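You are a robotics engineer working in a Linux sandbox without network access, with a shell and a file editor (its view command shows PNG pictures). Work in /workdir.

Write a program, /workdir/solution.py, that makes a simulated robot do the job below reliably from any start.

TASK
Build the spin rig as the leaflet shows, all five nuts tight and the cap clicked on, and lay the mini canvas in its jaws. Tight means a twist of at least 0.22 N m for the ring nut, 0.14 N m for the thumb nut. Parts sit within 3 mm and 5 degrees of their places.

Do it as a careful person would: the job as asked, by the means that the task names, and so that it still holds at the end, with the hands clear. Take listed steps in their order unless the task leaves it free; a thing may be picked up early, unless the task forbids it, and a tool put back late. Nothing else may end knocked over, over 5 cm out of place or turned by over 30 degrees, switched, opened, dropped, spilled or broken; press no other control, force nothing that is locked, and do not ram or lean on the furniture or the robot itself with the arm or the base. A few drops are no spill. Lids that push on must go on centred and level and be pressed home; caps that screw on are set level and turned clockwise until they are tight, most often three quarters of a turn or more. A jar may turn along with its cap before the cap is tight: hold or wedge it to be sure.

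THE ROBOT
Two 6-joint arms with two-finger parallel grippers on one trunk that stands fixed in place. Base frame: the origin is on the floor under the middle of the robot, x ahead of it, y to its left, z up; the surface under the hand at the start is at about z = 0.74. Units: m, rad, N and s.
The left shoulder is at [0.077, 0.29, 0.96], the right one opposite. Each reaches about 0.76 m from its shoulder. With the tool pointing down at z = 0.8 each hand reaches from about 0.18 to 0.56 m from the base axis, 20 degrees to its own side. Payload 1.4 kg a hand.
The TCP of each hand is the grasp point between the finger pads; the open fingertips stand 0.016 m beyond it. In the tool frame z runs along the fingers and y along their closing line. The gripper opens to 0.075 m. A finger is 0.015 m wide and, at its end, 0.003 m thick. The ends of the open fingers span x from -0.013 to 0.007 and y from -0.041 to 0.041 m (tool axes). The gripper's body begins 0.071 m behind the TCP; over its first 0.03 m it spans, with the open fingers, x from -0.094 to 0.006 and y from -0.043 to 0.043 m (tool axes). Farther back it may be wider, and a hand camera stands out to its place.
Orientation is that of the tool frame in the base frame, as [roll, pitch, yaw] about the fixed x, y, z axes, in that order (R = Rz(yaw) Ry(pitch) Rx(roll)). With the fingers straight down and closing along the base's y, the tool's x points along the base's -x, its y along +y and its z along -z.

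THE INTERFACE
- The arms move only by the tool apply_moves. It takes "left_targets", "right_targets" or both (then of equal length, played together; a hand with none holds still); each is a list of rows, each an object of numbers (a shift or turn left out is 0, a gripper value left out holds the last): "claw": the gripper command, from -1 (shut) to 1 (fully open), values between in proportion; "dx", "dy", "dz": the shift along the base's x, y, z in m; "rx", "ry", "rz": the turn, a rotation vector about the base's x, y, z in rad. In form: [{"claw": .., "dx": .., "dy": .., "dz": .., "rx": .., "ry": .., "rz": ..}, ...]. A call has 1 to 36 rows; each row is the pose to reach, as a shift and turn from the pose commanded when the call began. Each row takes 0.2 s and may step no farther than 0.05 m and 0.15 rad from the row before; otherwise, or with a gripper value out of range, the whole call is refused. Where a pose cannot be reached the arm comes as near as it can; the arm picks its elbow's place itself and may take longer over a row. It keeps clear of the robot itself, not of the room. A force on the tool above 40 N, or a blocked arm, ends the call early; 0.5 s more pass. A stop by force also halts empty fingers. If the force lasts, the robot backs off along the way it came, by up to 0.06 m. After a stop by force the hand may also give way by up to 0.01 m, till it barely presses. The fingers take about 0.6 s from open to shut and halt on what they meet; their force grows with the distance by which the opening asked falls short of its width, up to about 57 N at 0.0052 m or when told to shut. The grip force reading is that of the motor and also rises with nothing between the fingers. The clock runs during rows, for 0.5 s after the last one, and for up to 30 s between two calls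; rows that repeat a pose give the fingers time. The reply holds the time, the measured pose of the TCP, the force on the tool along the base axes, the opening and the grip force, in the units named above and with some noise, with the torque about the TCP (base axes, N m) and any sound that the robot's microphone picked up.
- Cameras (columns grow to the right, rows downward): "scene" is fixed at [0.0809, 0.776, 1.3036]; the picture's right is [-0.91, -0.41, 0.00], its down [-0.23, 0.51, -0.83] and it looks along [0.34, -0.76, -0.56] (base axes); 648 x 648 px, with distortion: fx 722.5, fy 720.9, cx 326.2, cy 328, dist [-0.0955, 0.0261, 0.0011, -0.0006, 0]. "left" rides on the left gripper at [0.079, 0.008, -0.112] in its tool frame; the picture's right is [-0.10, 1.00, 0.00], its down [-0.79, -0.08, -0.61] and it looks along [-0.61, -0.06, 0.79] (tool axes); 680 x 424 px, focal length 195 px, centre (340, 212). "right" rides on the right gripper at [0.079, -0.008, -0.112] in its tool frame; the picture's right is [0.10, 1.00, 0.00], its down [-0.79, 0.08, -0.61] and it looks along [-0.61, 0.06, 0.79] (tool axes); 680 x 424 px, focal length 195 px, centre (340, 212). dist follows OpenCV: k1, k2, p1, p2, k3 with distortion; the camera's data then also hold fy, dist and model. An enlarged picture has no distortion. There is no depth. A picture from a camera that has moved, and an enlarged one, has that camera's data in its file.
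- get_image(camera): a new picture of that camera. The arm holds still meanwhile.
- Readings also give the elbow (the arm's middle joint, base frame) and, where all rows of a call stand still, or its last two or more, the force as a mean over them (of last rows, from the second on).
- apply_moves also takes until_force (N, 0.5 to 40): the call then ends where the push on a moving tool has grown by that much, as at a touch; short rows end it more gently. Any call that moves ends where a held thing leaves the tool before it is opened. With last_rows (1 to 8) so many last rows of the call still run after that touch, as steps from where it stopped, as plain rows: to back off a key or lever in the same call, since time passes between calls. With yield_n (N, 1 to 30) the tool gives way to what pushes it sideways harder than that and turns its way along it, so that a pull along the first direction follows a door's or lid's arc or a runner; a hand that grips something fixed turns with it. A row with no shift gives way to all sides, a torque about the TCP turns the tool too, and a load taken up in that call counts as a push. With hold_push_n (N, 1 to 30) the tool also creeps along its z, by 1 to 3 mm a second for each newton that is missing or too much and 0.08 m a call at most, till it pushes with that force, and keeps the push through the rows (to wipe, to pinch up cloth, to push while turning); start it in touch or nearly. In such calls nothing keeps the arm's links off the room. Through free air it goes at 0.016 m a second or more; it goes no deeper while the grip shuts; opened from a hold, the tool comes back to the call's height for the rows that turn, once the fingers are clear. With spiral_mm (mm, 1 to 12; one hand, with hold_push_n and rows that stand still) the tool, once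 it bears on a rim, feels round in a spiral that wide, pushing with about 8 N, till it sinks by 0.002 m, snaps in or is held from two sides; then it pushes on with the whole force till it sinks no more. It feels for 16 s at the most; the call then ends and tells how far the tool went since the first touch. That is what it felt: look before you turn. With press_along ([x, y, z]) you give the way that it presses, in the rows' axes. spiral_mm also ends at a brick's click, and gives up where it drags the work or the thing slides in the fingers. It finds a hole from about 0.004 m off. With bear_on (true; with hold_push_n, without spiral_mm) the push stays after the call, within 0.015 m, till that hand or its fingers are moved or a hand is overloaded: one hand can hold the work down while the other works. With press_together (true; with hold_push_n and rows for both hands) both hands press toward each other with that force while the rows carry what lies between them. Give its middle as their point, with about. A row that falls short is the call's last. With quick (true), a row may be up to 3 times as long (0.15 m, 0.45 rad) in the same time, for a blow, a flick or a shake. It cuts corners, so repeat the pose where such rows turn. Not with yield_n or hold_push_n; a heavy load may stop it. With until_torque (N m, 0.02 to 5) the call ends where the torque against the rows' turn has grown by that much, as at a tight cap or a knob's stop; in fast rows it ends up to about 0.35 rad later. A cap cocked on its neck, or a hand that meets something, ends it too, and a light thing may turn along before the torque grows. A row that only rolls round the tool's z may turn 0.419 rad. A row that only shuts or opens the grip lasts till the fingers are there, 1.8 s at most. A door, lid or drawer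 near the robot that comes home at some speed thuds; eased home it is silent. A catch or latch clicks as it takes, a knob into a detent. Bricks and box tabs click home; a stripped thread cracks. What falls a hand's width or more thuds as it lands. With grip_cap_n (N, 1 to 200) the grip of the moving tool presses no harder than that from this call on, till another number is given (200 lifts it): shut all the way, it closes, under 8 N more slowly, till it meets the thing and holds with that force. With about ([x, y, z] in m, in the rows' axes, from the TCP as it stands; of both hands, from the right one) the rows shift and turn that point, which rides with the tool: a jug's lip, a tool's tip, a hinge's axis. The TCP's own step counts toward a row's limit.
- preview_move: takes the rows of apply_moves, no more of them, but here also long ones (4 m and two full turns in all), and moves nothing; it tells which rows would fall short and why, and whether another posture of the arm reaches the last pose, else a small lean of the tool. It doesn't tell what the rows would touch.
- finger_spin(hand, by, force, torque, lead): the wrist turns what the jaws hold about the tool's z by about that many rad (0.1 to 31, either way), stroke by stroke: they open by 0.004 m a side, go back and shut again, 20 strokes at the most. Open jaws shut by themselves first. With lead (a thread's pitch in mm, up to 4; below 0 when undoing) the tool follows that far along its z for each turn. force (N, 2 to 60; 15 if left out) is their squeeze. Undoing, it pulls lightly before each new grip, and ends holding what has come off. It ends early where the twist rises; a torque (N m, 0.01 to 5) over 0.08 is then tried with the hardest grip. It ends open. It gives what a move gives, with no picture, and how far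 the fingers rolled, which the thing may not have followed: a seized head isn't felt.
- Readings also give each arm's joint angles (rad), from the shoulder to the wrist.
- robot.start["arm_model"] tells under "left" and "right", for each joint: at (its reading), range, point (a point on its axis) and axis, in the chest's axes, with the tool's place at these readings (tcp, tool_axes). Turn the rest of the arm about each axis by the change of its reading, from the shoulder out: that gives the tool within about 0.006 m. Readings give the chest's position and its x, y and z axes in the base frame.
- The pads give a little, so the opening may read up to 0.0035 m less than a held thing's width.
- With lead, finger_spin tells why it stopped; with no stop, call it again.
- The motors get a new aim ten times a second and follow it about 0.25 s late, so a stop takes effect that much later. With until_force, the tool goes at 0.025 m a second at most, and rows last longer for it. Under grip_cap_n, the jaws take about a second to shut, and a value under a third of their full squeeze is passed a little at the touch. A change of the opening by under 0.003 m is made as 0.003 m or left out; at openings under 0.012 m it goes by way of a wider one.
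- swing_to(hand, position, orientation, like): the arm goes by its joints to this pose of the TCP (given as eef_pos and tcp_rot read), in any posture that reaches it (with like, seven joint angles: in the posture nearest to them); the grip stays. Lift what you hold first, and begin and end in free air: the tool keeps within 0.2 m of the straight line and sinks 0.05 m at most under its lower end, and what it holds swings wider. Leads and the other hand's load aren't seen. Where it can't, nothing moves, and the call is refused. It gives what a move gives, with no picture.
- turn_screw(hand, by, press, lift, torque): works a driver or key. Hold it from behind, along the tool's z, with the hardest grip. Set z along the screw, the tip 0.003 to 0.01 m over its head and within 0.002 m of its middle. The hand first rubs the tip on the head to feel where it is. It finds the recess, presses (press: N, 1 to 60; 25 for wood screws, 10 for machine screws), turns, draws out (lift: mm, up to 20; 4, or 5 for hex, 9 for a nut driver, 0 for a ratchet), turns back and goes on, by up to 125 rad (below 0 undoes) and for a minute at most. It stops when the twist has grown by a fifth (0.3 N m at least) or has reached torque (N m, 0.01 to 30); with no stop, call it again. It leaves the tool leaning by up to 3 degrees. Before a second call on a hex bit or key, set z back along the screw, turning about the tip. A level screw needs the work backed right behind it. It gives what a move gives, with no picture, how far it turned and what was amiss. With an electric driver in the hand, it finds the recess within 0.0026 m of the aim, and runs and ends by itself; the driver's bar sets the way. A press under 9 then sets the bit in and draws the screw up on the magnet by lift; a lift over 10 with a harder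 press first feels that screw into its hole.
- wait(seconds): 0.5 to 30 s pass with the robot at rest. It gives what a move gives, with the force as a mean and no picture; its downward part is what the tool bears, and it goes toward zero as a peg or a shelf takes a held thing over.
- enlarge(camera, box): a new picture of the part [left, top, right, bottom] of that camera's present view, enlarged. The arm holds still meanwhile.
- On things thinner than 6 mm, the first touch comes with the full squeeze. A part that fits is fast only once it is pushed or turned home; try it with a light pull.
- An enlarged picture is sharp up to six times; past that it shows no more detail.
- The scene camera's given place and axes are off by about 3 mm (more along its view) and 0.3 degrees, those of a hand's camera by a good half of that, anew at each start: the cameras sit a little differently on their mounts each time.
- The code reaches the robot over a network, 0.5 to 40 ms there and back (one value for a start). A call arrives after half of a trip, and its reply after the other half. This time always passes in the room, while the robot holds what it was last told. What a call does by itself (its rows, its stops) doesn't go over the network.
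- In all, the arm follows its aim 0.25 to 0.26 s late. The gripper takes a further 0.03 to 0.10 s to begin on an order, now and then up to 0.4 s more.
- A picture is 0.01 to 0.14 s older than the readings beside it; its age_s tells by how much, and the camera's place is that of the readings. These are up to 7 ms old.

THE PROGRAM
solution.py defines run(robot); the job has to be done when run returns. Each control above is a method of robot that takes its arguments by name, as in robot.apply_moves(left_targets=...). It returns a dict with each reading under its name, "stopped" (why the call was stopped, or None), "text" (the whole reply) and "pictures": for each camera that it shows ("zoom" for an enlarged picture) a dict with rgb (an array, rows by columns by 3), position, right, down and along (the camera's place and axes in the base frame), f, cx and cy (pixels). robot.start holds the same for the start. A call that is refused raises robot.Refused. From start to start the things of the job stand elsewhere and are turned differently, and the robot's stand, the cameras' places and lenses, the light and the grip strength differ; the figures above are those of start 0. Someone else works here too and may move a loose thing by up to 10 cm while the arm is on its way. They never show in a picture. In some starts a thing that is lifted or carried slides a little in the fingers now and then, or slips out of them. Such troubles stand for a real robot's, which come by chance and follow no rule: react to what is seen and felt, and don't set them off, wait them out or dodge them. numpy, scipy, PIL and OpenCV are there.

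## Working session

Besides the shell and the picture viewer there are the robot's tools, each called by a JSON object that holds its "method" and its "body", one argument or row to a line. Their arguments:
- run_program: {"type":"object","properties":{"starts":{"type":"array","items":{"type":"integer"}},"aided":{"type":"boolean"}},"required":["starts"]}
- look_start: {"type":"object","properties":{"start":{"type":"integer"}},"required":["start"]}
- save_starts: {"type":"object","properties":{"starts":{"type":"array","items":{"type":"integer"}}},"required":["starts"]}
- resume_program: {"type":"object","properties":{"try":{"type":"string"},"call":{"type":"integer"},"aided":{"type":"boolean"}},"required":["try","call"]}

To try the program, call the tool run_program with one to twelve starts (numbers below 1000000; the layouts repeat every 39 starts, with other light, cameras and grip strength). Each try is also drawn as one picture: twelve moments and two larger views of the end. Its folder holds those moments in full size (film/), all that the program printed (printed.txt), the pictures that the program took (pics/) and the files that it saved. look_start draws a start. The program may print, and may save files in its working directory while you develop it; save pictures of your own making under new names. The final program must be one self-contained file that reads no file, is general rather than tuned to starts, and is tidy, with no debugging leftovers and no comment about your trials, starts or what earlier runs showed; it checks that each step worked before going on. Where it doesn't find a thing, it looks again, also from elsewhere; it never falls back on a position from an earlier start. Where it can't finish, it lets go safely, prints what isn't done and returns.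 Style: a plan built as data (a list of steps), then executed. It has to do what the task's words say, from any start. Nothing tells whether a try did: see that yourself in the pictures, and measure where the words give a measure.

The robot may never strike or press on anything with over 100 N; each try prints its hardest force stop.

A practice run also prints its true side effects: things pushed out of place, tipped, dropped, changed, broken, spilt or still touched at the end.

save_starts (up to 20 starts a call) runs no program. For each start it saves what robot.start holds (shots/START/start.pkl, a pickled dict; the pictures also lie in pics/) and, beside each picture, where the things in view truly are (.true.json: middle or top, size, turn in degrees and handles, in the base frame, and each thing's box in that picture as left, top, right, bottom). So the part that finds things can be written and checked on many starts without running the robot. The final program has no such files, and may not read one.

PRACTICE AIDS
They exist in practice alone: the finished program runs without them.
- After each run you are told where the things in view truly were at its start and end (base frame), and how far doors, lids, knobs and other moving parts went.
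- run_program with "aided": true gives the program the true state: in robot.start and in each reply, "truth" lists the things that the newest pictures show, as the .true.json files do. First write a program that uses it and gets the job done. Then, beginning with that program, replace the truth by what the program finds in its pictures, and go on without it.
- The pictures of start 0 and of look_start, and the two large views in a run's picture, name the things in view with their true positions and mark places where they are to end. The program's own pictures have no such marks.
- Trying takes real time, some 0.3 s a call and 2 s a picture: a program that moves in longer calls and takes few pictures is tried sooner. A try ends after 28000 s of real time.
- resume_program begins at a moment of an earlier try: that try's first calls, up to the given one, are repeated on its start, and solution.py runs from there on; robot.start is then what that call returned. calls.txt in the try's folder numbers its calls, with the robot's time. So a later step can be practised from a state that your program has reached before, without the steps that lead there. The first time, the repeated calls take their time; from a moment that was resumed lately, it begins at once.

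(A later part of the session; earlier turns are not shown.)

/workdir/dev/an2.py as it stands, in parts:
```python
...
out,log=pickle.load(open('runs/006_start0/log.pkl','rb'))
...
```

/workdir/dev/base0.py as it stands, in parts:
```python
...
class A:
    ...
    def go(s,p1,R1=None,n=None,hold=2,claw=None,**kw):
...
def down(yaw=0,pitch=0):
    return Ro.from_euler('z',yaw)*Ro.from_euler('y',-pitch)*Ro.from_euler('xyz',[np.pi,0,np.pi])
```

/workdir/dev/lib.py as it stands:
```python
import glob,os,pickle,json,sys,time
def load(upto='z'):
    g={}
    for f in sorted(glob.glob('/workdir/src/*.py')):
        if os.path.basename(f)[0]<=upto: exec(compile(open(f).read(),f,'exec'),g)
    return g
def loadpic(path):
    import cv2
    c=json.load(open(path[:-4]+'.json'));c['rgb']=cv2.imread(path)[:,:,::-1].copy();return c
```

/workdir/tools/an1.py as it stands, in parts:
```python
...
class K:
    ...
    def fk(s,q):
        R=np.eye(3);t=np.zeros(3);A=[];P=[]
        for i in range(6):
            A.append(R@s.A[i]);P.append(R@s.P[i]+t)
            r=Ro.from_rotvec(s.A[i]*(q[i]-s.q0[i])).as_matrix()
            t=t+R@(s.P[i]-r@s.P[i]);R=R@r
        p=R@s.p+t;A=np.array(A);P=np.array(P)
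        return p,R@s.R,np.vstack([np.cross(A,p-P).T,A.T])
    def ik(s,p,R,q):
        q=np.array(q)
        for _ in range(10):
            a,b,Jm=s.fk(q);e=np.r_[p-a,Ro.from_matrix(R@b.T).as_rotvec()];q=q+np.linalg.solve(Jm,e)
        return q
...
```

View /workdir/out/a.png

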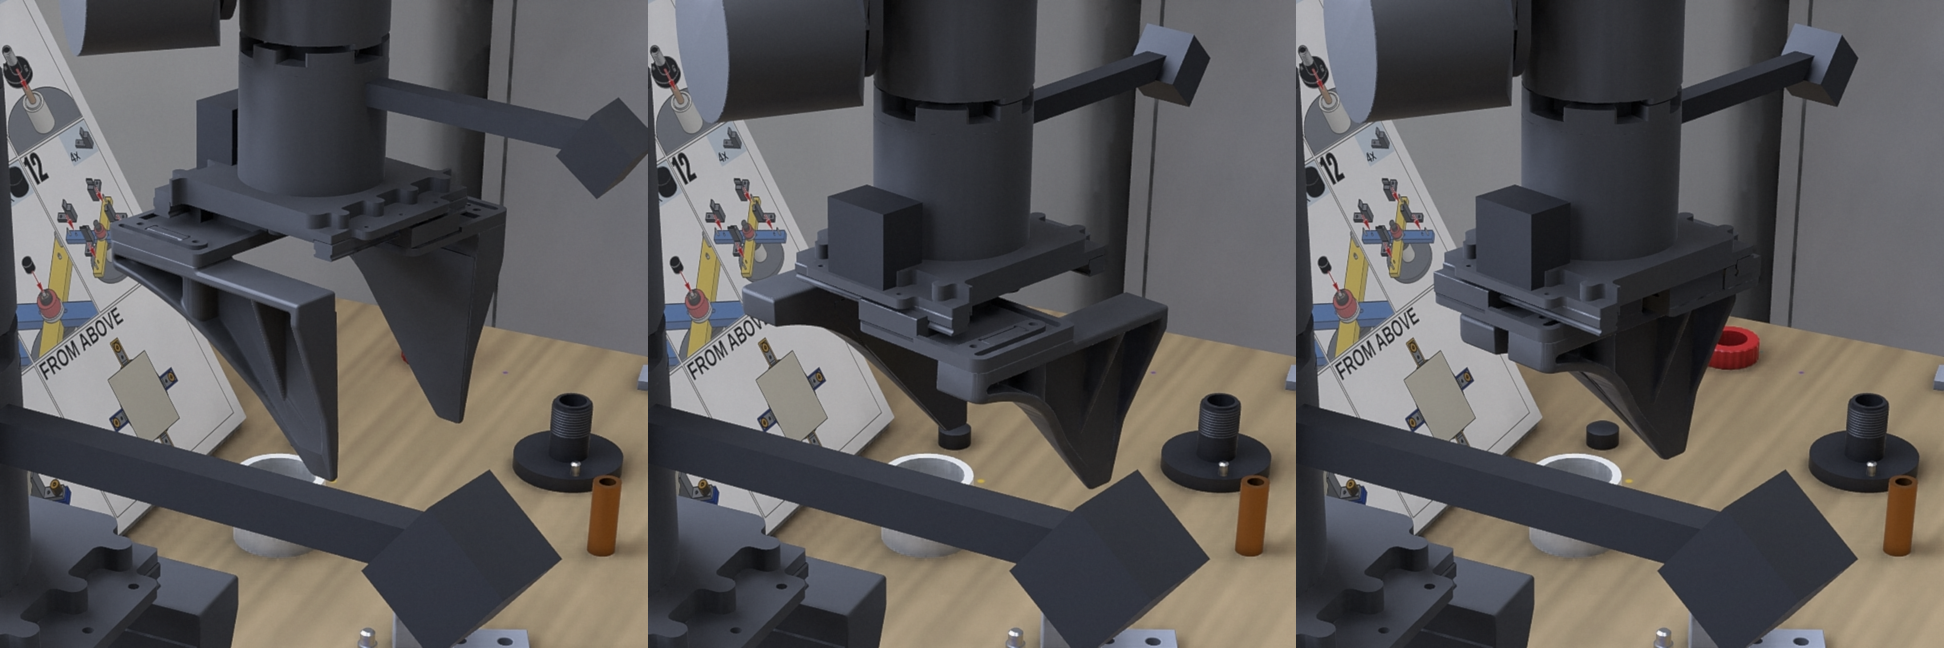

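View /workdir/out/b.png

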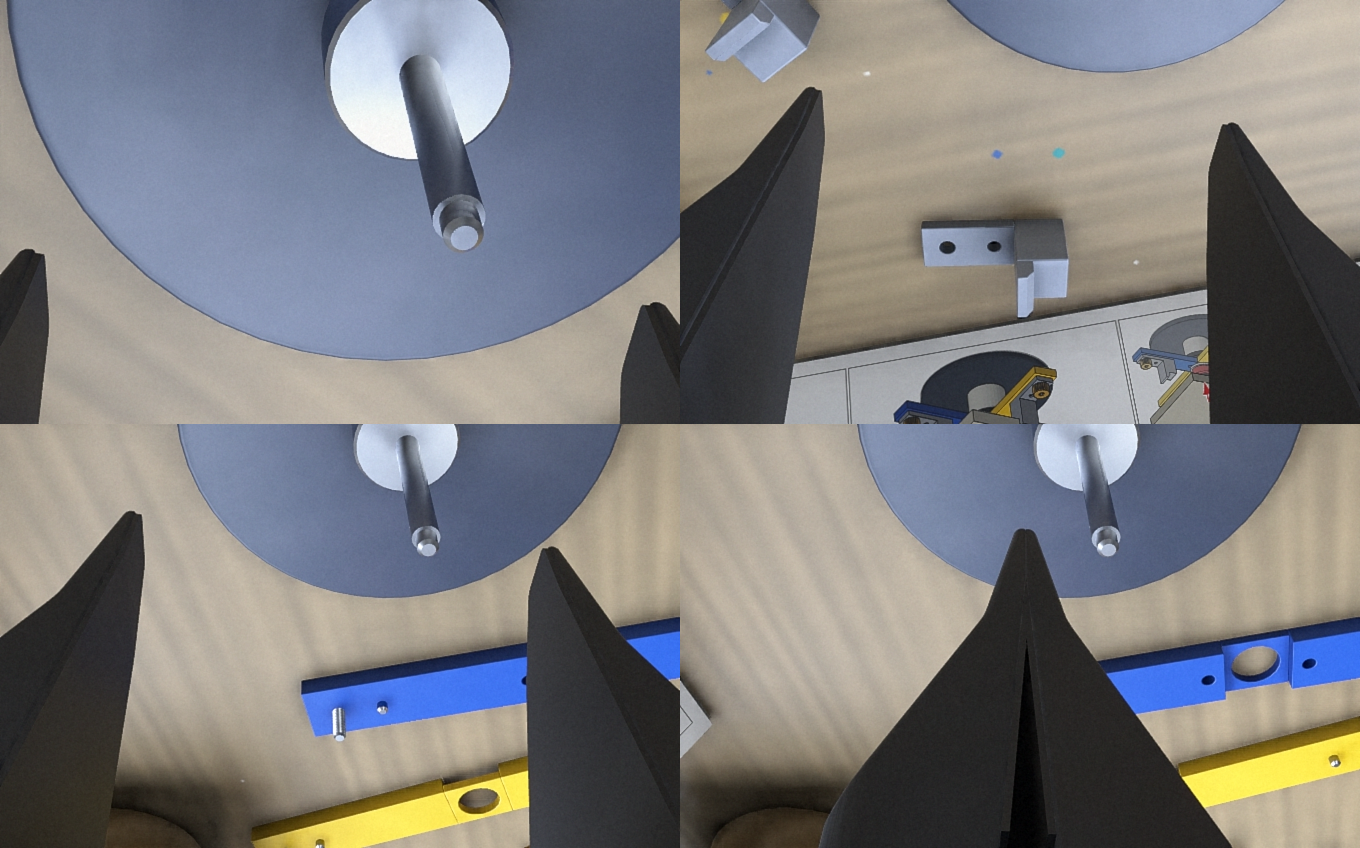

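```bash
cd /workdir; cat >> dev/an2.py <<'EOF'
W=np.array([np.r_[o[5],o[6]] for o in out]);X=np.c_[E,np.ones(len(E))]
C=np.linalg.lstsq(X,W,rcond=None)[0];np.set_printoptions(precision=2)
print(C.T,'res',(W-X@C).std(0))
Jm=k.fk(out[10][4])[2];print(Jm);print('J^T C',Jm.T@C.T[:,:6]);print('Jv^T C',Jm[:3].T@C.T[:3,:6])
np.set_printoptions(precision=0)
for o in out[:30]: print(o[0],'e0',((o[3]-o[1])*1000)[1:4],'moved',((o[4]-o[1])*1000)[1:4],'left',((o[3]-o[4])*1000)[1:4])
EOF
python3 dev/an2.py | tail -55
```

```text
5 mrad/Nm -93.2 off -2.5 res 7.0 tau sd 0.09
[[ 127.65 -110.31  123.3    89.29  -44.44  -54.13    0.  ]
 [  70.08 -124.24  121.8    82.96  -69.35  -61.1    -0.29]
 [  -8.66   60.49   38.89    1.26   -3.94  -13.73   -0.04]
 [  -0.13   -0.16    1.42    3.18    3.74    0.92    0.  ]
 [  -0.19    0.16   -0.69   -3.11    3.09    0.29    0.  ]
 [  -0.19   -0.48    0.47   -0.01   -0.97    5.46    0.01]] res [2.96 2.93 0.64 0.03 0.03 0.02]
[[-0.31 -0.09 -0.2  -0.17  0.12 -0.02]
 [ 0.29 -0.09 -0.2  -0.17 -0.12  0.04]
 [ 0.   -0.4  -0.19  0.06 -0.01 -0.  ]
 [ 0.   -0.71 -0.71 -0.71 -0.7  -0.07]
 [ 0.    0.71  0.71  0.71 -0.71 -0.05]
 [ 1.    0.    0.    0.    0.08 -1.  ]]
J^T C [[-19.23  -2.55  -2.18  -3.45  -7.41   4.41]
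 [-14.85  -2.48 -39.91 -20.91  11.67  15.77]
 [-37.58  35.43 -57.28 -38.8   22.82  24.94]
 [-33.56  43.13 -39.97 -33.11  18.28  17.92]
 [  6.99   0.99  -0.87   0.61  -1.87   0.62]
 [ -0.23  -1.51   1.05   0.89  -0.95  -6.5 ]]
Jv^T C [[-19.04  -2.06  -2.66  -3.45  -6.44  -1.05]
 [-14.81  -2.71 -38.41 -16.46  12.14  16.22]
 [-37.53  35.21 -55.79 -34.35  23.28  25.39]
 [-33.51  42.9  -38.48 -28.66  18.75  18.37]
 [  6.78   1.03  -0.39   0.65   3.03   1.03]
 [ -0.43  -1.99   1.58   0.95  -1.51  -0.98]]
step e0 [ 24.  19. -30.] moved [ -4.  23. -25.] left [28. -4. -5.]
rest e0 [28. -4. -5.] moved [-1.  1. -3.] left [28. -6. -3.]
step e0 [39. 20. 30.] moved [ 9. 22. 15.] left [30. -2. 15.]
step e0 [ 24.  19. -30.] moved [  2.  11. -20.] left [ 22.   8. -10.]
step e0 [-24. -19. -22.] moved [ -3.   0. -21.] left [-21. -19.  -1.]
rest e0 [-21. -19.  -1.] moved [-1.  1. -4.] left [-19. -20.   3.]
step e0 [ 39.  20. -22.] moved [  8.  30. -24.] left [ 31. -10.   2.]
step e0 [ 31.  34. -18.] moved [ 13.  22. -10.] left [18. 12. -8.]
step e0 [-25.  26.  18.] moved [-4. 20.  3.] left [-21.   6.  15.]
rest e0 [-21.   6.  15.] moved [-1.  3. -1.] left [-21.   3.  16.]
step e0 [ 39.  20. -16.] moved [20. 12. -7.] left [19.  8. -9.]
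step e0 [-25. -26.  30.] moved [ 1. -5. 13.] left [-26. -21.  17.]
step e0 [-31.  26. -16.] moved [-10.  32. -14.] left [-21.  -6.  -2.]
rest e0 [-21.  -6.  -2.] moved [ 2. -2. -0.] left [-23.  -4.  -2.]
step e0 [-27.  34. -16.] moved [-1. 33. -9.] left [-26.   1.  -7.]
step e0 [-24.  22.  22.] moved [ 0. 23.  8.] left [-24.  -1.  14.]
step e0 [-27. -34.  22.] moved [ -3. -19.  13.] left [-24. -15.   9.]
rest e0 [-24. -15.   9.] moved [ 0. -1.  3.] left [-25. -13.   6.]
step e0 [ 27. -22. -18.] moved [  8. -15.  -4.] left [ 19.  -7. -14.]
step e0 [-39. -19.  15.] moved [-6. -9.  4.] left [-33. -10.  11.]
step e0 [39. 19. 30.] moved [15. 24. 10.] left [24. -5. 20.]
rest e0 [24. -5. 20.] moved [-1.  2. -0.] left [25. -7. 20.]
step e0 [-39.  20.  18.] moved [-14.  27.   1.] left [-25.  -7.  17.]
step e0 [ 27. -26.  18.] moved [ 12. -20.  10.] left [15. -6.  8.]
step e0 [-24.  34.  22.] moved [-3. 10. 16.] left [-21.  24.   6.]
rest e0 [-21.  24.   6.] moved [-0.  1. -0.] left [-21.  23.   6.]
step e0 [ 24. -22.  30.] moved [  4. -12.  18.] left [ 20. -10.  12.]
step e0 [-27. -26. -16.] moved [  3. -27.   0.] left [-30.   1. -16.]
step e0 [ 25. -34. -18.] moved [ 10. -31.  -6.] left [ 15.  -3. -12.]
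rest e0 [ 15.  -3. -12.] moved [ 0. -1.  0.] left [ 15.  -3. -13.]
```

```bash
cd /workdir; cat > dev/an3.py <<'EOF'
import sys; sys.path.insert(0,'/workdir/dev');sys.path.insert(0,'/workdir/tools')
from lib import *
globals().update(load('c'))
from an1 import K,J
np.set_printoptions(suppress=True,linewidth=200,precision=2)
st=pickle.load(open('shots/0/start.pkl','rb'));k=K(st['arm_model']['right'])
out,log=pickle.load(open('runs/006_start0/log.pkl','rb'))
tau=np.array([k.fk(o[4])[2].T@np.r_[o[5],o[6]] for o in out]);E=np.array([o[3]-o[4] for o in out])
for o,t in list(zip(out,tau))[:24]:
    print(o[0],'dc',np.round((o[3]-o[2])*1000)[:5],'mv',np.round((o[4]-o[1])*1000)[:5],'E',np.round((o[3]-o[4])*1000)[:5],'F',o[5],o[6],'tau',t[:5])
log=pickle.load(open('runs/004_start0/log.pkl','rb'));E=[];W=[];T=[]
for p,R,r in log:
    qr=np.array(r['right_joint angles'])[J]
    qa=k.ik(np.array(r['right_eef_pos']),Rotation.from_euler('xyz',r['right_tcp_rot']).as_matrix(),qr);E.append(k.ik(p,R,qr)-qa);W.append(r['right_ft_force']+r['right_torque']);T.append(k.fk(qa)[2].T@W[-1])
E=np.array(E);W=np.array(W);T=np.array(T);X=np.c_[E[:,[0,1,2,3,5]],np.ones(len(E))]
C=np.linalg.lstsq(X,W,rcond=None)[0];print(C.T,(W-X@C).std(0))
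C=np.linalg.lstsq(X,T,rcond=None)[0];print(C.T,(T-X@C).std(0))
EOF
python3 dev/an3.py
```

```text
step dc [  1.  -7.  59. -47. -26.] mv [  3.  -4.  23. -25.  -4.] E [  4.  28.  -4.  -5. -13.] F [0.4, 0.9, 2.3] [-0.08, -0.01, -0.06] tau [ 0.08 -1.   -0.66 -0.08 -0.02]
rest dc [0. 0. 0. 0. 0.] mv [ 0. -1.  1. -3.  0.] E [  4.  28.  -6.  -3. -13.] F [0.2, 0.7, 1.3] [-0.08, -0.03, -0.09] tau [ 0.05 -0.57 -0.4  -0.07  0.01]
step dc [ 6. 11. 26. 33. 30.] mv [ 2.  9. 22. 15.  6.] E [ 8. 30. -2. 15. 11.] F [-0.8, -1.6, 0.9] [0.09, -0.01, 0.04] tau [-0.17 -0.29  0.17  0.38  0.02]
step dc [-30.  -6.  21. -45.  -1.] mv [-18.   2.  11. -20.   3.] E [ -4.  22.   8. -10.   7.] F [-1.0, -1.0, 2.0] [-0.07, 0.05, 0.04] tau [ 0.06 -0.61  0.04  0.52 -0.01]
step dc [ -3. -46. -27. -12. -20.] mv [ -0.  -3.   0. -21.  -3.] E [ -7. -21. -19.  -1. -10.] F [5.2, 6.0, -0.7] [-0.11, -0.02, -0.07] tau [ 0.07 -0.41 -1.8  -1.87  0.02]
rest dc [0. 0. 0. 0. 0.] mv [ 1. -1.  1. -4.  1.] E [ -8. -19. -20.   3. -11.] F [5.3, 5.6, -0.1] [-0.06, 0.01, -0.05] tau [-0.06 -0.65 -1.89 -1.81  0.01]
step dc [-14.  58.  40. -25. -14.] mv [-13.   8.  30. -24. -14.] E [ -9.  31. -10.   2. -11.] F [-0.4, -0.1, 2.2] [-0.08, 0.01, 0.04] tau [ 0.14 -0.82 -0.3   0.25 -0.01]
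step dc [ 19.  -0.  44. -20.  22.] mv [  6.  13.  22. -10.   4.] E [ 4. 18. 12. -8.  7.] F [0.7, -0.5, 1.7] [0.0, 0.06, -0.09] tau [-0.46 -0.68 -0.33  0.1   0.07]
step dc [-14. -43.  14.  26. -18.] mv [-5. -4. 20.  3. -3.] E [ -5. -21.   6.  15.  -8.] F [6.7, 6.8, -0.9] [0.05, -0.04, 0.05] tau [-0.03 -0.84 -2.5  -2.38 -0.02]
rest dc [0. 0. 0. 0. 0.] mv [-0. -1.  3. -1. -0.] E [ -4. -21.   3.  16.  -8.] F [6.8, 6.3, -1.2] [-0.02, -0.04, 0.07] tau [-0.19 -0.64 -2.32 -2.28  0.11]
step dc [ 12.  60.  17. -32.  25.] mv [ 5. 20. 12. -7.  5.] E [ 3. 19.  8. -9. 12.] F [-1.1, -2.0, 1.3] [-0.01, 0.04, -0.06] tau [-0.3  -0.2   0.41  0.63  0.07]
step dc [-11. -44. -34.  39. -22.] mv [-6.  1. -5. 13. -2.] E [ -2. -26. -21.  17.  -8.] F [1.4, 0.7, -2.3] [0.02, -0.06, 0.05] tau [-0.17  0.68 -0.05 -0.55  0.14]
step dc [ 24.  -5.  47. -33.  25.] mv [ 18. -10.  32. -14.   8.] E [  4. -21.  -6.  -2.   9.] F [6.9, 6.8, -1.0] [-0.03, 0.06, -0.09] tau [-0.28 -0.82 -2.5  -2.28  0.  ]
rest dc [0. 0. 0. 0. 0.] mv [-0.  2. -2. -0.  0.] E [  4. -23.  -4.  -2.   8.] F [6.8, 8.0, -0.4] [-0.01, 0.06, -0.04] tau [ 0.14 -1.18 -2.85 -2.44 -0.16]
step dc [ 10.  -4.  38. -14.  17.] mv [11. -1. 33. -9. 15.] E [  3. -26.   1.  -7.  10.] F [7.3, 6.3, -2.0] [-0.01, 0.07, -0.06] tau [-0.53 -0.49 -2.38 -2.33  0.11]
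step dc [ 11.   2.  21.  29. -27.] mv [ 8.  0. 23.  8. -6.] E [  6. -24.  -1.  14. -11.] F [7.2, 6.0, -0.7] [-0.02, -0.1, -0.03] tau [-0.58 -1.11 -2.66 -2.26  0.27]
step dc [-13.  -3. -33.   8.   0.] mv [ -5.  -3. -19.  13.  -0.] E [ -2. -24. -15.   9. -11.] F [-0.7, -0.5, -2.9] [-0.03, -0.11, -0.08] tau [-0.01  1.18  0.68 -0.08  0.08]
rest dc [0. 0. 0. 0. 0.] mv [ 0.  0. -1.  3. -0.] E [ -2. -25. -13.   6. -10.] F [-1.2, -0.8, -3.5] [-0.01, -0.08, -0.05] tau [0.09 1.49 0.95 0.01 0.03]
step dc [ 12.  52.  -9. -24.  21.] mv [  5.   8. -15.  -4.   3.] E [  5.  19.  -7. -14.   8.] F [-5.7, -7.4, 0.6] [-0.02, 0.07, 0.08] tau [-0.21  1.1   2.63  2.27  0.13]
step dc [-27. -58. -12.  29.   2.] mv [-21.  -6.  -9.   4.   2.] E [ -1. -33. -10.  11.   8.] F [0.4, 1.5, -2.1] [0.09, 0.0, 0.07] tau [ 0.37  0.58 -0.08 -0.53 -0.17]
step dc [ 8. 72. 29. 19. 17.] mv [ 7. 15. 24. 10. 16.] E [ 0. 24. -5. 20.  9.] F [-1.6, -2.2, 1.5] [0.07, -0.02, -0.06] tau [-0.2  -0.25  0.47  0.68  0.01]
rest dc [0. 0. 0. 0. 0.] mv [-0. -1.  2. -0. -0.] E [ 1. 25. -7. 20.  9.] F [-2.2, -2.7, 1.6] [0.08, 0.0, -0.07] tau [-0.17 -0.17  0.69  0.87 -0.02]
step dc [ -9. -64.  27.  -2. -20.] mv [ -6. -14.  27.   1.  -4.] E [ -2. -25.  -7.  17.  -7.] F [5.1, 4.9, -1.8] [0.02, -0.08, 0.07] tau [-0.06 -0.39 -1.85 -1.84  0.1 ]
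step dc [ 12.  52. -19.   1.  17.] mv [  6.  12. -20.  10.   2.] E [ 4. 15. -6.  8.  8.] F [-6.4, -7.1, 0.0] [0.03, -0.04, -0.08] tau [-0.16  1.3   2.72  2.13  0.05]
[[ 240.99 -116.24  174.73    7.64 -130.41    0.01]
 [ 146.78  -60.01  107.05   14.28 -150.4     0.21]
 [ 100.48   65.1    94.1     2.58  -36.28    0.13]
 [   0.65   -0.18    0.13    2.09   -0.45    0.04]
 [  -1.93    0.24    0.15   -3.09    0.97    0.02]
 [  -2.9    -0.69   -0.99   -0.95    6.54   -0.02]] [0.97 0.68 0.55 0.02 0.02 0.02]
[[  -1.33    2.51   -1.17    1.7   -15.05    0.05]
 [ -57.05  -10.7   -46.89   -5.5    27.66   -0.06]
 [-109.4    27.68  -82.48   -8.44   65.93   -0.07]
 [ -65.85   34.16  -45.51   -6.98   44.21   -0.02]
 [  -5.41   -1.46   -4.15   -1.8    12.91   -0.08]
 [   9.39   -1.87    5.77    1.64  -13.13    0.03]] [0.21 0.22 0.37 0.23 0.1  0.04]
```

```bash
cd /workdir; cat > solution.py <<'EOF'
import sys; sys.path.insert(0,'/workdir/dev')
from base0 import *
def run(robot):
    L,R=A(robot,'left'),A(robot,'right')
    R.go([.36,-0.2,.875],down(0.),hold=4)
    k=R.k
    def rq(r): return k.ik(np.array(r['right_eef_pos']),Ro.from_euler('xyz',r['right_tcp_rot']).as_matrix(),np.array(r['right_joint angles'])[J])
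    q=rq(R.last);qc=k.ik(R.p,R.R.as_matrix(),q)
    out=[]
    def cmd(qn,hold=1,tag='',**kw):
        nonlocal q,qc
        p,M,_=k.fk(qn);r=R.go(p,Ro.from_matrix(M),hold=hold,**kw);q1=rq(r)
        out.append((tag,q.copy(),qc.copy(),qn.copy(),q1,r['right_ft_force'],r['right_torque'],r['time_s']));q,qc=q1,qn.copy()
    e=np.eye(6)*1e-3
    for j in (2,1,3):
        for s in [6]*6+[-6]*10+[6]*4+[40,-40,-40,40]:
            cmd(qc+e[j]*s,tag=f'j{j+1} {s}',hold=0 if abs(s)<10 else 2)
    pickle.dump((out,R.log),open('log.pkl','wb'))
EOF
cat > dev/an4.py <<'EOF'
import pickle,sys,glob,numpy as np
np.set_printoptions(suppress=True,linewidth=200,precision=0)
out,_=pickle.load(open(sorted(glob.glob('runs/*/log.pkl'))[-1],'rb'))
for o in out: print(o[0],'mv',np.round((o[4]-o[1])*1000)[1:4],'E',np.round((o[3]-o[4])*1000)[1:4],o[5][0],o[5][2],o[6][1])
EOF
```

```text
(no output)
```

{"method": "run_program", "body": {
  "starts": [1]
}}

```text
start 1: the program ran to its end; ended at 60 s after 73 calls; force stops 0; side effects: none; picture: runs/007_start1/film.png
truly, at the start (base frame, m): round rig base middle [0.328, 0.177, 0.786], turned 98.0 degrees; bearing washer middle [0.278, -0.048, 0.754], turned 111.0 degrees; bearing washer middle [0.316, -0.143, 0.754], turned 112.0 degrees; ball cage middle [0.297, -0.097, 0.755], turned 105.0 degrees; splash sleeve middle [0.538, -0.116, 0.757], turned -134.0 degrees; bronze bush middle [0.573, -0.175, 0.759], turned 167.0 degrees; rig hub middle [0.399, -0.119, 0.76], turned 37.0 degrees; lower cross bar middle [0.277, 0.338, 0.753], turned -152.0 degrees; upper cross bar middle [0.243, 0.446, 0.753], turned 15.0 degrees; wide clamp washer middle [0.327, -0.198, 0.754], turned 105.0 degrees; canvas jaw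 middle [0.533, 0.097, 0.76], turned 116.0 degrees; canvas jaw middle [0.343, 0.028, 0.76], turned 32.0 degrees; canvas jaw middle [0.526, 0.008, 0.76], turned -160.0 degrees; canvas jaw middle [0.433, 0.026, 0.76], turned 149.0 degrees; mini canvas middle [0.496, 0.558, 0.795], turned -75.0 degrees; ring nut middle [0.483, 0.211, 0.746], turned -67.0 degrees
truly, at the end (base frame, m): round rig base middle [0.328, 0.177, 0.786], turned 98.0 degrees; bearing washer middle [0.278, -0.048, 0.754], turned 111.0 degrees; bearing washer middle [0.316, -0.143, 0.754], turned 112.0 degrees; ball cage middle [0.297, -0.097, 0.755], turned 105.0 degrees; splash sleeve middle [0.538, -0.116, 0.757], turned -134.0 degrees; bronze bush middle [0.573, -0.175, 0.759], turned 167.0 degrees; rig hub middle [0.399, -0.119, 0.76], turned 37.0 degrees; lower cross bar middle [0.277, 0.338, 0.753], turned -152.0 degrees; upper cross bar middle [0.243, 0.446, 0.753], turned 15.0 degrees; wide clamp washer middle [0.327, -0.198, 0.754], turned 105.0 degrees; canvas jaw middle [0.533, 0.097, 0.76], turned 116.0 degrees; canvas jaw middle [0.343, 0.028, 0.76], turned 32.0 degrees; canvas jaw middle [0.526, 0.008, 0.76], turned -160.0 degrees; canvas jaw middle [0.433, 0.026, 0.76], turned 149.0 degrees; mini canvas middle [0.496, 0.558, 0.795], turned -75.0 degrees; ring nut middle [0.483, 0.211, 0.746], turned -67.0 degrees
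```

```bash
cd /workdir; python3 dev/an4.py
```

```text
j3 6 mv [ 0.  0. -6.] E [ 11. -10.  -1.] -2.8 0.4 0.03
j3 6 mv [-0.  1. -1.] E [11. -5. -1.] -2.9 -0.2 0.0
j3 6 mv [ 0. -0.  0.] E [11.  1. -1.] -0.6 0.6 0.01
j3 6 mv [ 1. -1.  2.] E [10.  8. -3.] -1.0 1.7 0.0
j3 6 mv [-1.  7. -1.] E [11.  7. -2.] 1.4 2.5 0.01
j3 6 mv [ 1. -1.  2.] E [10. 14. -3.] 1.0 1.5 0.0
j3 -6 mv [-1.  1. -0.] E [10.  7. -3.] -1.9 0.6 -0.02
j3 -6 mv [ 0. -0.  0.] E [10.  1. -3.] -3.9 1.3 -0.02
j3 -6 mv [-1.  0. -1.] E [11. -5. -2.] -1.1 0.8 0.03
j3 -6 mv [ 1. -1.  2.] E [ 10. -10.  -4.] -5.0 -0.9 -0.03
j3 -6 mv [-1.  1. -2.] E [ 11. -16.  -2.] -4.0 -0.3 0.05
j3 -6 mv [  1. -15.   1.] E [10. -8. -4.] -3.3 -1.2 -0.01
j3 -6 mv [-1.  1. -4.] E [ 11. -14.   0.] -3.9 -0.7 0.04
j3 -6 mv [-0. -7.  0.] E [ 11. -13.  -0.] -4.6 -1.2 0.0
j3 -6 mv [ 1. -6.  3.] E [ 10. -13.  -3.] -4.6 -0.5 0.03
j3 -6 mv [ -0. -11.  -1.] E [11. -7. -2.] -4.5 -0.2 -0.02
j3 6 mv [-1.  0. -2.] E [11. -2. -0.] -0.8 0.9 0.08
j3 6 mv [ 1. -2.  2.] E [10.  6. -2.] 0.5 0.9 0.02
j3 6 mv [-1.  1. -1.] E [11. 10. -1.] 0.4 1.2 -0.02
j3 6 mv [ 0.  3. -0.] E [10. 13. -1.] -1.4 1.5 -0.02
j3 40 mv [-0. 45.  1.] E [11.  8. -3.] -0.6 2.2 0.0
j3 -40 mv [ -0. -19.  -1.] E [ 11. -13.  -2.] -3.0 -0.6 0.05
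j3 -40 mv [  2. -41.   1.] E [  9. -12.  -2.] -4.2 -0.5 0.0
j3 40 mv [-1. 17. -1.] E [11. 11. -1.] 0.7 2.1 0.0
j2 6 mv [-0.  4. -1.] E [17.  7. -1.] 0.2 2.2 0.02
j2 6 mv [ 8. -1.  2.] E [15.  8. -3.] -2.3 1.6 0.02
j2 6 mv [ 0.  0. -1.] E [21.  7. -2.] 0.9 1.9 0.02
j2 6 mv [10. -1.  1.] E [17.  8. -3.] -1.0 2.3 0.0
j2 6 mv [ 6.  2. -1.] E [17.  6. -1.] -2.1 0.8 -0.01
j2 6 mv [ 6.  0. -1.] E [17.  6. -1.] -1.5 1.6 0.01
j2 -6 mv [ 4. -3.  3.] E [ 7.  8. -3.] 1.2 2.0 0.04
j2 -6 mv [-1.  1. -0.] E [ 2.  7. -3.] -0.5 0.3 0.0
j2 -6 mv [-1.  2. -1.] E [-3.  5. -2.] 2.8 0.4 0.05
j2 -6 mv [-0. -0.  1.] E [-9.  5. -3.] 2.2 0.5 0.01
j2 -6 mv [-1.  0.  1.] E [-14.   5.  -4.] 1.6 -0.5 0.02
j2 -6 mv [-1.  1. -2.] E [-19.   4.  -2.] 5.8 0.4 0.01
j2 -6 mv [ 1. -1.  2.] E [-26.   5.  -4.] 3.3 -1.2 -0.01
j2 -6 mv [-4. -0.  0.] E [-27.   6.  -4.] 4.4 0.1 0.0
j2 -6 mv [-7.  1. -1.] E [-26.   5.  -3.] 3.6 -1.9 -0.04
j2 -6 mv [-7.  0. -1.] E [-26.   5.  -3.] 3.1 -2.0 0.03
j2 6 mv [ 1. -1. -0.] E [-21.   6.  -3.] 5.9 -0.6 0.06
j2 6 mv [ 1. -0.  1.] E [-15.   6.  -4.] 2.3 -1.5 -0.01
j2 6 mv [-1.  1. -3.] E [-9.  5. -2.] 3.1 -1.0 0.02
j2 6 mv [ 1. -1.  2.] E [-4.  6. -3.] 1.7 0.6 -0.03
j2 40 mv [18.  2. -2.] E [18.  4. -1.] -1.0 1.4 -0.01
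j2 -40 mv [-3.  0.  0.] E [-19.   4.  -2.] 3.5 -0.9 -0.01
j2 -40 mv [-43.  -2.   1.] E [-16.   6.  -2.] 4.4 -0.1 0.04
j2 40 mv [ 7.  2. -0.] E [17.  4. -2.] -2.0 1.2 0.02
j4 6 mv [ 0. -0.  0.] E [17.  4.  4.] 0.8 1.2 -0.02
j4 6 mv [ 0. -0.  2.] E [16.  5.  8.] -0.3 1.6 -0.03
j4 6 mv [ 1.  0. 10.] E [15.  5.  4.] -3.0 1.1 -0.03
j4 6 mv [-0.  0.  2.] E [15.  4.  8.] 0.0 1.6 -0.06
j4 6 mv [ 1. -1.  6.] E [15.  5.  9.] 0.1 1.2 -0.05
j4 6 mv [-0.  1.  3.] E [15.  5. 12.] 0.2 1.0 -0.08
j4 -6 mv [ 0. -0.  2.] E [15.  5.  3.] -2.4 1.4 -0.08
j4 -6 mv [-1.  1. -3.] E [15.  4.  1.] -2.4 1.0 0.03
j4 -6 mv [-0.  0. -2.] E [16.  3. -3.] 1.4 2.2 0.03
j4 -6 mv [ 4. -1.  1.] E [ 11.   5. -11.] -2.4 0.2 0.04
j4 -6 mv [-1.  1. -7.] E [12.  4. -9.] -0.9 1.7 0.01
j4 -6 mv [ 1. -0. -1.] E [ 11.   4. -15.] -3.8 0.4 0.02
j4 -6 mv [ 1. -1. -7.] E [ 10.   5. -13.] -3.2 1.1 0.02
j4 -6 mv [-1.  1. -7.] E [ 12.   5. -13.] -1.4 2.2 0.05
j4 -6 mv [ 1.  0. -8.] E [ 11.   4. -10.] -0.8 1.5 0.03
j4 -6 mv [ 0. -1. -4.] E [ 11.   6. -12.] -0.6 1.8 0.06
j4 6 mv [ 1. -1.  0.] E [10.  6. -7.] -1.5 0.6 0.01
j4 6 mv [-1.  2. -0.] E [11.  5. -0.] -2.5 0.0 -0.03
j4 6 mv [ 0. -0.  0.] E [11.  5.  6.] -0.7 1.0 -0.02
j4 6 mv [ 2. -2. 10.] E [9. 7. 2.] -1.9 0.7 -0.01
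j4 40 mv [-3.  3. 35.] E [12.  4.  7.] 0.1 1.7 -0.01
j4 -40 mv [  1.  -1. -27.] E [11.  5. -6.] -1.0 0.3 0.01
j4 -40 mv [  1.  -1. -34.] E [ 10.   6. -12.] -0.9 1.2 0.08
j4 40 mv [-2.  2. 21.] E [12.  4.  7.] -1.1 1.5 -0.05
```

```bash
cd /workdir; python3 - <<'EOF'
s=open('solution.py').read()
a=s.index("    e=np.eye");b=s.index("    pickle.dump")
s=s[:a]+'''    rng=np.random.default_rng(0)
    d=np.array([5,20,12,10,9,12])*1e-3
    for mask,n in (([0,1,1,1,0,0],1),([1,1,1,1,1,1],1),([1,1,1,1,1,1],3)):
      for i in range(14):
        dl=rng.choice([-1,1],6)*rng.choice([2,4,8,16],6)*1e-3
        cmd(np.where(mask,q+dl+np.sign(dl)*d,qc),hold=1,n=n,tag=f'{sum(mask)} {n} want {np.round(dl[1:4]*1000)}')
'''+s[b:]
open('solution.py','w').write(s)
EOF
```

```text
(no output)
```

{"method": "run_program", "body": {
  "starts": [1]
}}

```text
start 1: the program ran to its end; ended at 47 s after 43 calls; force stops 0; side effects: none; picture: runs/008_start1/film.png
truly, at the start (base frame, m): round rig base middle [0.328, 0.177, 0.786], turned 98.0 degrees; bearing washer middle [0.278, -0.048, 0.754], turned 111.0 degrees; bearing washer middle [0.316, -0.143, 0.754], turned 112.0 degrees; ball cage middle [0.297, -0.097, 0.755], turned 105.0 degrees; splash sleeve middle [0.538, -0.116, 0.757], turned -134.0 degrees; bronze bush middle [0.573, -0.175, 0.759], turned 167.0 degrees; rig hub middle [0.399, -0.119, 0.76], turned 37.0 degrees; lower cross bar middle [0.277, 0.338, 0.753], turned -152.0 degrees; upper cross bar middle [0.243, 0.446, 0.753], turned 15.0 degrees; wide clamp washer middle [0.327, -0.198, 0.754], turned 105.0 degrees; canvas jaw middle [0.533, 0.097, 0.76], turned 116.0 degrees; canvas jaw middle [0.343, 0.028, 0.76], turned 32.0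 degrees; canvas jaw middle [0.526, 0.008, 0.76], turned -160.0 degrees; canvas jaw middle [0.433, 0.026, 0.76], turned 149.0 degrees; mini canvas middle [0.496, 0.558, 0.795], turned -75.0 degrees; ring nut middle [0.483, 0.211, 0.746], turned -67.0 degrees
truly, at the end (base frame, m): round rig base middle [0.328, 0.177, 0.786], turned 98.0 degrees; bearing washer middle [0.278, -0.048, 0.754], turned 111.0 degrees; bearing washer middle [0.316, -0.143, 0.754], turned 112.0 degrees; ball cage middle [0.297, -0.097, 0.755], turned 105.0 degrees; splash sleeve middle [0.538, -0.116, 0.757], turned -134.0 degrees; bronze bush middle [0.573, -0.175, 0.759], turned 167.0 degrees; rig hub middle [0.399, -0.119, 0.76], turned 37.0 degrees; lower cross bar middle [0.277, 0.338, 0.753], turned -152.0 degrees; upper cross bar middle [0.243, 0.446, 0.753], turned 15.0 degrees; wide clamp washer middle [0.327, -0.198, 0.754], turned 105.0 degrees; canvas jaw middle [0.533, 0.097, 0.76], turned 116.0 degrees; canvas jaw middle [0.343, 0.028, 0.76], turned 32.0 degrees; canvas jaw middle [0.526, 0.008, 0.76], turned -160.0 degrees; canvas jaw middle [0.433, 0.026, 0.76], turned 149.0 degrees; mini canvas middle [0.496, 0.558, 0.795], turned -75.0 degrees; ring nut middle [0.483, 0.211, 0.746], turned -67.0 degrees
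```

```bash
cd /workdir; python3 dev/an4.py
```

```text
3 1 want [  2.   2. -16.] mv [  7.   1. -16.] E [ 15.  13. -10.] -0.4 2.5 0.05
3 1 want [16.  4. 16.] mv [23.  3. 19.] E [13. 13.  7.] -0.2 2.0 -0.06
3 1 want [  2.   2. -16.] mv [  9.   3. -16.] E [ 13.  11. -10.] -0.6 1.2 0.05
3 1 want [-2. -2. -8.] mv [-2. -4. -7.] E [-20. -10. -11.] 1.1 -2.5 0.08
3 1 want [16.  4. -8.] mv [ 20.   6. -11.] E [16. 10. -7.] -1.5 2.3 0.05
3 1 want [ 8. 16. -8.] mv [16. 14. -7.] E [ 12.  14. -11.] -0.9 3.1 0.03
3 1 want [-4.  8.  8.] mv [-2. -0. 17.] E [-22.  20.   1.] 3.6 -0.3 -0.04
3 1 want [16.  4. -2.] mv [19.  3. -4.] E [17. 13. -8.] 0.4 1.9 0.05
3 1 want [ -2. -16.  16.] mv [ -3. -17.  20.] E [-19. -11.   6.] -0.7 -4.1 -0.04
3 1 want [-16.   8.  -2.] mv [-13.   9.  -0.] E [-23.  11. -12.] 5.2 -0.5 0.05
3 1 want [-8. 16. -4.] mv [-5. 16. -6.] E [-23.  12.  -8.] 4.4 -0.8 0.05
3 1 want [-2.  8.  8.] mv [-1.  7. 10.] E [-21.  13.   8.] 5.5 -0.4 -0.02
3 1 want [ -4. -16.   8.] mv [ -2. -18.  14.] E [-22. -10.   4.] 0.3 -1.7 -0.06
3 1 want [ 4. -4. -8.] mv [ 6. -2. -9.] E [ 18. -14.  -9.] -5.5 -0.1 0.06
6 1 want [-16.  -2.   2.] mv [-8. -2.  4.] E [-28. -12.   8.] -0.5 -3.5 -0.06
6 1 want [16.  2. 16.] mv [22.  3. 19.] E [14. 11.  7.] -1.2 1.1 -0.05
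6 1 want [-16.   2.   4.] mv [-1. -3.  8.] E [-35.  17.   6.] 5.2 -1.7 -0.06
6 1 want [ 8. -8.  4.] mv [ 16. -10.   5.] E [ 12. -10.   9.] -5.0 -0.4 -0.01
6 1 want [-2. 16.  8.] mv [-2. 18. 11.] E [-20.  10.   7.] 4.9 -0.7 -0.03
6 1 want [ 2. -4. 16.] mv [ 1. -0. 13.] E [ 21. -16.  13.] -5.7 0.1 -0.07
6 1 want [ -8. -16.  -4.] mv [ -3. -12.  -7.] E [-25. -16.  -7.] 0.1 -3.2 0.06
6 1 want [  4. -16.  -8.] mv [  3.  -8. -13.] E [ 21. -20.  -5.] -5.5 0.4 0.02
6 1 want [ 4. -4. 16.] mv [ 8. -5. 16.] E [ 16. -11.  10.] -3.5 0.0 -0.06
6 1 want [  8.   2. -16.] mv [ 10.   6. -15.] E [ 18.   8. -11.] 0.3 2.5 0.01
6 1 want [-16. -16.   4.] mv [-11. -18.   8.] E [-25. -10.   6.] 0.1 -2.6 -0.03
6 1 want [-8. -8. -4.] mv [-3. -6. -4.] E [-25. -14. -10.] 0.3 -2.4 0.05
6 1 want [ 2.  4. -4.] mv [ 4.  4. -2.] E [ 18.  12. -12.] -0.1 2.3 0.02
6 1 want [ -4. -16.   4.] mv [ -3. -16.   9.] E [-21. -12.   5.] -0.2 -2.8 -0.05
6 3 want [16. -8.  4.] mv [ 22. -11.   9.] E [14. -9.  5.] -5.7 0.0 -0.02
6 3 want [16. -8. 16.] mv [21. -9. 20.] E [ 15. -11.   6.] -5.7 0.2 -0.07
6 3 want [ 8.  2. -8.] mv [ 12.   9. -10.] E [16.  5. -8.] -1.7 1.3 0.07
6 3 want [-8.  8.  2.] mv [-10.  19.   3.] E [-18.   1.   9.] 5.2 -1.2 -0.01
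6 3 want [ 8. -4. -2.] mv [ 9.  1. -4.] E [ 19. -17.  -8.] -5.2 0.9 0.06
6 3 want [2. 4. 8.] mv [ 4. 12.  6.] E [18.  4. 12.] -0.2 2.6 -0.05
6 3 want [2. 8. 4.] mv [ 2. 14.  4.] E [20.  6. 10.] -1.1 1.4 -0.05
6 3 want [-8.  4. -2.] mv [-2. 11. -2.] E [-26.   5. -10.] 4.4 -2.6 0.08
6 3 want [ 16. -16. -16.] mv [ 16. -14. -17.] E [ 20. -14.  -9.] -4.7 1.5 0.04
6 3 want [ -8. -16.  -4.] mv [ -2. -18.  -1.] E [-26. -10. -13.] 1.3 -2.5 0.03
6 3 want [ 4. -8. -8.] mv [ 6. -7. -8.] E [ 18. -13. -10.] -5.2 1.2 0.01
6 3 want [-16. -16.   4.] mv [-12. -14.   3.] E [-24. -14.  11.] 0.4 -2.8 -0.06
6 3 want [ -4. -16.  16.] mv [ -0. -19.  21.] E [-24.  -9.   5.] -0.3 -3.1 -0.11
6 3 want [16. -2.  4.] mv [23. -7. 10.] E [13. -7.  4.] -5.3 0.0 -0.03
```

```bash
cd /workdir; python3 - <<'EOF'
s=open('solution.py').read()
s=s.replace("R.go([.36,-0.2,.875],down(0.),hold=4)","L.go([0.28,0.42,0.98]);R.go([.36,0.03,.875],down(0.6),hold=4)")
a=s.index("    rng=np");b=s.index("    pickle.dump")
s=s[:a]+'''    e=np.eye(6)*1e-3
    print(q)
    for s in [6]*6+[-6]*10+[40,-40,-40,40]:
        cmd(qc+e[2]*s,tag=f'j3 {s}',hold=0 if abs(s)<10 else 2)
    rng=np.random.default_rng(0)
    d=np.array([5,20,14,10,9,12])*1e-3
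    for mask,n in (([0,1,1,1,0,0],1),([1,1,1,1,1,1],1)):
      for i in range(10):
        dl=rng.choice([-1,1],6)*rng.choice([2,4,8,16],6)*1e-3
        cmd(np.where(mask,q+dl+np.sign(dl)*d,qc),hold=1,n=n,tag=f'{sum(mask)} {n} want {np.round(dl[1:4]*1000)}')
'''+s[b:]
open('solution.py','w').write(s)
EOF
```

```text
(no output)
```

{"method": "run_program", "body": {
  "starts": [0]
}}

```text
start 0: the program ran to its end; ended at 40 s after 42 calls; force stops 0; side effects: none; picture: runs/009_start0/film.png
truly, at the start (base frame, m): round rig base middle [0.348, 0.043, 0.786], turned -86.0 degrees; bearing washer middle [0.2, -0.21, 0.754], turned 88.0 degrees; bearing washer middle [0.182, -0.314, 0.754], turned 91.0 degrees; ball cage middle [0.198, -0.262, 0.755], turned 88.0 degrees; splash sleeve middle [0.475, -0.167, 0.757], turned -113.0 degrees; bronze bush middle [0.322, -0.219, 0.759], turned -28.0 degrees; rig hub middle [0.364, -0.298, 0.76], turned -64.0 degrees; lower cross bar middle [0.298, 0.187, 0.753], turned -5.0 degrees; upper cross bar middle [0.357, 0.268, 0.753], turned 5.0 degrees; wide clamp washer middle [0.194, -0.368, 0.754], turned 88.0 degrees; canvas jaw middle [0.354, -0.099, 0.76], turned -158.0 degrees; canvas jaw middle [0.198, -0.091, 0.76], turned -177.0 degrees; canvas jaw middle [0.498, -0.043, 0.76], turned -104.0 degrees; canvas jaw middle [0.327, -0.42, 0.76], turned 8.0 degrees; mini canvas middle [0.57, 0.267, 0.795], turned -110.0 degrees; ring nut middle [0.478, -0.4, 0.746], turned 48.0 degrees
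truly, at the end (base frame, m): round rig base middle [0.264, 0.068, 0.786], turned -87.0 degrees; bearing washer middle [0.2, -0.21, 0.754], turned 88.0 degrees; bearing washer middle [0.182, -0.314, 0.754], turned 91.0 degrees; ball cage middle [0.198, -0.262, 0.755], turned 88.0 degrees; splash sleeve middle [0.475, -0.167, 0.757], turned -113.0 degrees; bronze bush middle [0.322, -0.219, 0.759], turned -28.0 degrees; rig hub middle [0.364, -0.298, 0.76], turned -64.0 degrees; lower cross bar middle [0.298, 0.187, 0.753], turned -5.0 degrees; upper cross bar middle [0.357, 0.268, 0.753], turned 5.0 degrees; wide clamp washer middle [0.194, -0.368, 0.754], turned 88.0 degrees; canvas jaw middle [0.354, -0.099, 0.76], turned -158.0 degrees; canvas jaw middle [0.198, -0.091, 0.76], turned -177.0 degrees; canvas jaw middle [0.498, -0.043, 0.76], turned -104.0 degrees; canvas jaw middle [0.327, -0.42, 0.76], turned 8.0 degrees; mini canvas middle [0.57, 0.267, 0.795], turned -110.0 degrees; ring nut middle [0.478, -0.4, 0.746], turned 48.0 degrees
[0.8067 0.9319 0.8705 1.3321 1.5615 0.2223]
```

```bash
cd /workdir; python3 dev/an4.py
```

```text
j3 6 mv [-1.  3. -3.] E [ 32. -37.  20.] -1.8 0.0 0.03
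j3 6 mv [  5. -10.  10.] E [ 27. -21.   9.] -7.9 -1.2 -0.03
j3 6 mv [ 1. -1. -1.] E [ 26. -14.  10.] -0.9 1.0 0.02
j3 6 mv [5. 3. 4.] E [ 21. -11.   6.] -6.3 -1.2 -0.01
j3 6 mv [-2.  8. -5.] E [ 23. -13.  11.] 1.5 2.2 0.04
j3 6 mv [ 3. -0.  6.] E [20. -6.  5.] -3.1 0.8 0.03
j3 -6 mv [-2.  2. -3.] E [ 22. -15.   8.] -1.1 -0.5 0.02
j3 -6 mv [  6. -18.   6.] E [16. -3.  2.] -6.6 -1.1 0.01
j3 -6 mv [-2.  4. -4.] E [ 18. -13.   5.] -5.6 -1.5 0.0
j3 -6 mv [-1. -1. -2.] E [ 19. -18.   8.] -4.9 -1.5 0.0
j3 -6 mv [  6. -25.  10.] E [13.  1. -2.] -6.1 -0.7 -0.02
j3 -6 mv [-3.  6. -5.] E [ 17. -11.   3.] -6.1 -1.2 -0.01
j3 -6 mv [ 2. -4.  2.] E [ 15. -14.   1.] -5.7 -0.8 -0.02
j3 -6 mv [-2. -9. -1.] E [ 17. -10.   2.] -4.3 -0.8 0.01
j3 -6 mv [ 0. -1.  0.] E [ 17. -15.   1.] -5.0 -2.1 0.03
j3 -6 mv [-1. -2. -3.] E [ 18. -20.   4.] 1.2 0.7 0.07
j3 40 mv [ 2. 16.  4.] E [16.  4. -0.] -4.1 0.1 0.01
j3 -40 mv [  1. -42.   5.] E [15.  6. -5.] -8.0 -2.0 -0.04
j3 -40 mv [  7. -36.   3.] E [ 8.  2. -8.] -6.1 -2.3 0.03
j3 40 mv [-2. 26. -1.] E [10. 16. -8.] 2.2 1.6 0.06
3 1 want [  2.   2. -16.] mv [  3.   5. -15.] E [ 19.  11. -11.] 0.4 2.3 0.07
3 1 want [16.  4. 16.] mv [ 1. 34.  1.] E [ 35. -16.  25.] -0.4 2.0 -0.01
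3 1 want [  2.   2. -16.] mv [  0.  22. -22.] E [22. -6. -4.] -0.4 1.5 0.04
3 1 want [-2. -2. -8.] mv [-2. -6. -7.] E [-20. -10. -11.] -1.7 -2.4 0.06
3 1 want [16.  4. -8.] mv [25.  2. -1.] E [ 11.  16. -17.] -4.3 0.1 0.04
3 1 want [ 8. 16. -8.] mv [18. -1.  1.] E [ 10.  31. -19.] -0.3 1.9 0.02
3 1 want [-4.  8.  8.] mv [-1. -2. 20.] E [-23.  24.  -2.] 3.3 0.3 0.02
3 1 want [16.  4. -2.] mv [23.  7. -5.] E [13. 11. -7.] -2.5 1.4 0.06
3 1 want [ -2. -16.  16.] mv [  1. -38.  25.] E [-23.   8.   1.] -2.6 -2.3 -0.05
3 1 want [-16.   8.  -2.] mv [ 1. -5.  2.] E [-37.  27. -14.] 4.0 -0.6 0.03
6 1 want [-8. 16. -4.] mv [0. 1. 0.] E [-28.  29. -14.] 3.0 0.4 0.08
6 1 want [-2.  8.  8.] mv [-2.  6.  9.] E [-20.  16.   9.] 5.7 0.3 -0.05
6 1 want [ -4. -16.   8.] mv [ 1. -8.  6.] E [-25. -22.  12.] -1.2 -3.1 -0.09
6 1 want [ 4. -4. -8.] mv [ -0.   3. -15.] E [ 24. -21.  -3.] -4.7 -0.1 0.08
6 1 want [-16.  -2.   2.] mv [-5. -4.  5.] E [-31. -12.   7.] 1.1 -2.2 0.01
6 1 want [16.  2. 16.] mv [25. -0. 24.] E [11. 16.  2.] -5.4 -0.3 0.01
6 1 want [-16.   2.   4.] mv [-2.  2. 16.] E [-34.  14.  -2.] 2.5 -1.6 -0.09
6 1 want [ 8. -8.  4.] mv [  4. -16.  12.] E [24. -6.  2.] -3.8 -0.1 -0.03
6 1 want [-2. 16.  8.] mv [-4. 16. 12.] E [-18.  14.   6.] 5.9 -0.6 -0.08
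6 1 want [ 2. -4. 16.] mv [ 2. -2. 17.] E [ 20. -16.   9.] -7.2 -1.3 -0.01
```

```bash
cd /workdir; cat > solution.py <<'EOF'
import sys; sys.path.insert(0,'/workdir/dev')
from base0 import *
def run(robot):
    L,R=A(robot,'left'),A(robot,'right')
    R.go([.52,-0.3,.875],down(0.),hold=4)
    k=R.k
    def rq(r): return k.ik(np.array(r['right_eef_pos']),Ro.from_euler('xyz',r['right_tcp_rot']).as_matrix(),np.array(r['right_joint angles'])[J])
    q=rq(R.last);p,M,_=k.fk(q);R.go(p,Ro.from_matrix(M),hold=3);print(q)
    def step(**kw):
        r=robot.apply_moves(right_targets=[kw]*4)
        return '%s %.1f %.1f %.2f q%s'%(list(kw.values())[0],r['right_ft_force'][0],r['right_ft_force'][2],r['right_torque'][1],np.round((rq(r)-q)[1:4]*1000))
    for key,s in (('ry',.0015),('dx',.0003)):
        print(key)
        for sg in [1]*7+[-1]*12+[1]*5: print(step(**{key:sg*s}))
EOF
```

```text
(no output)
```

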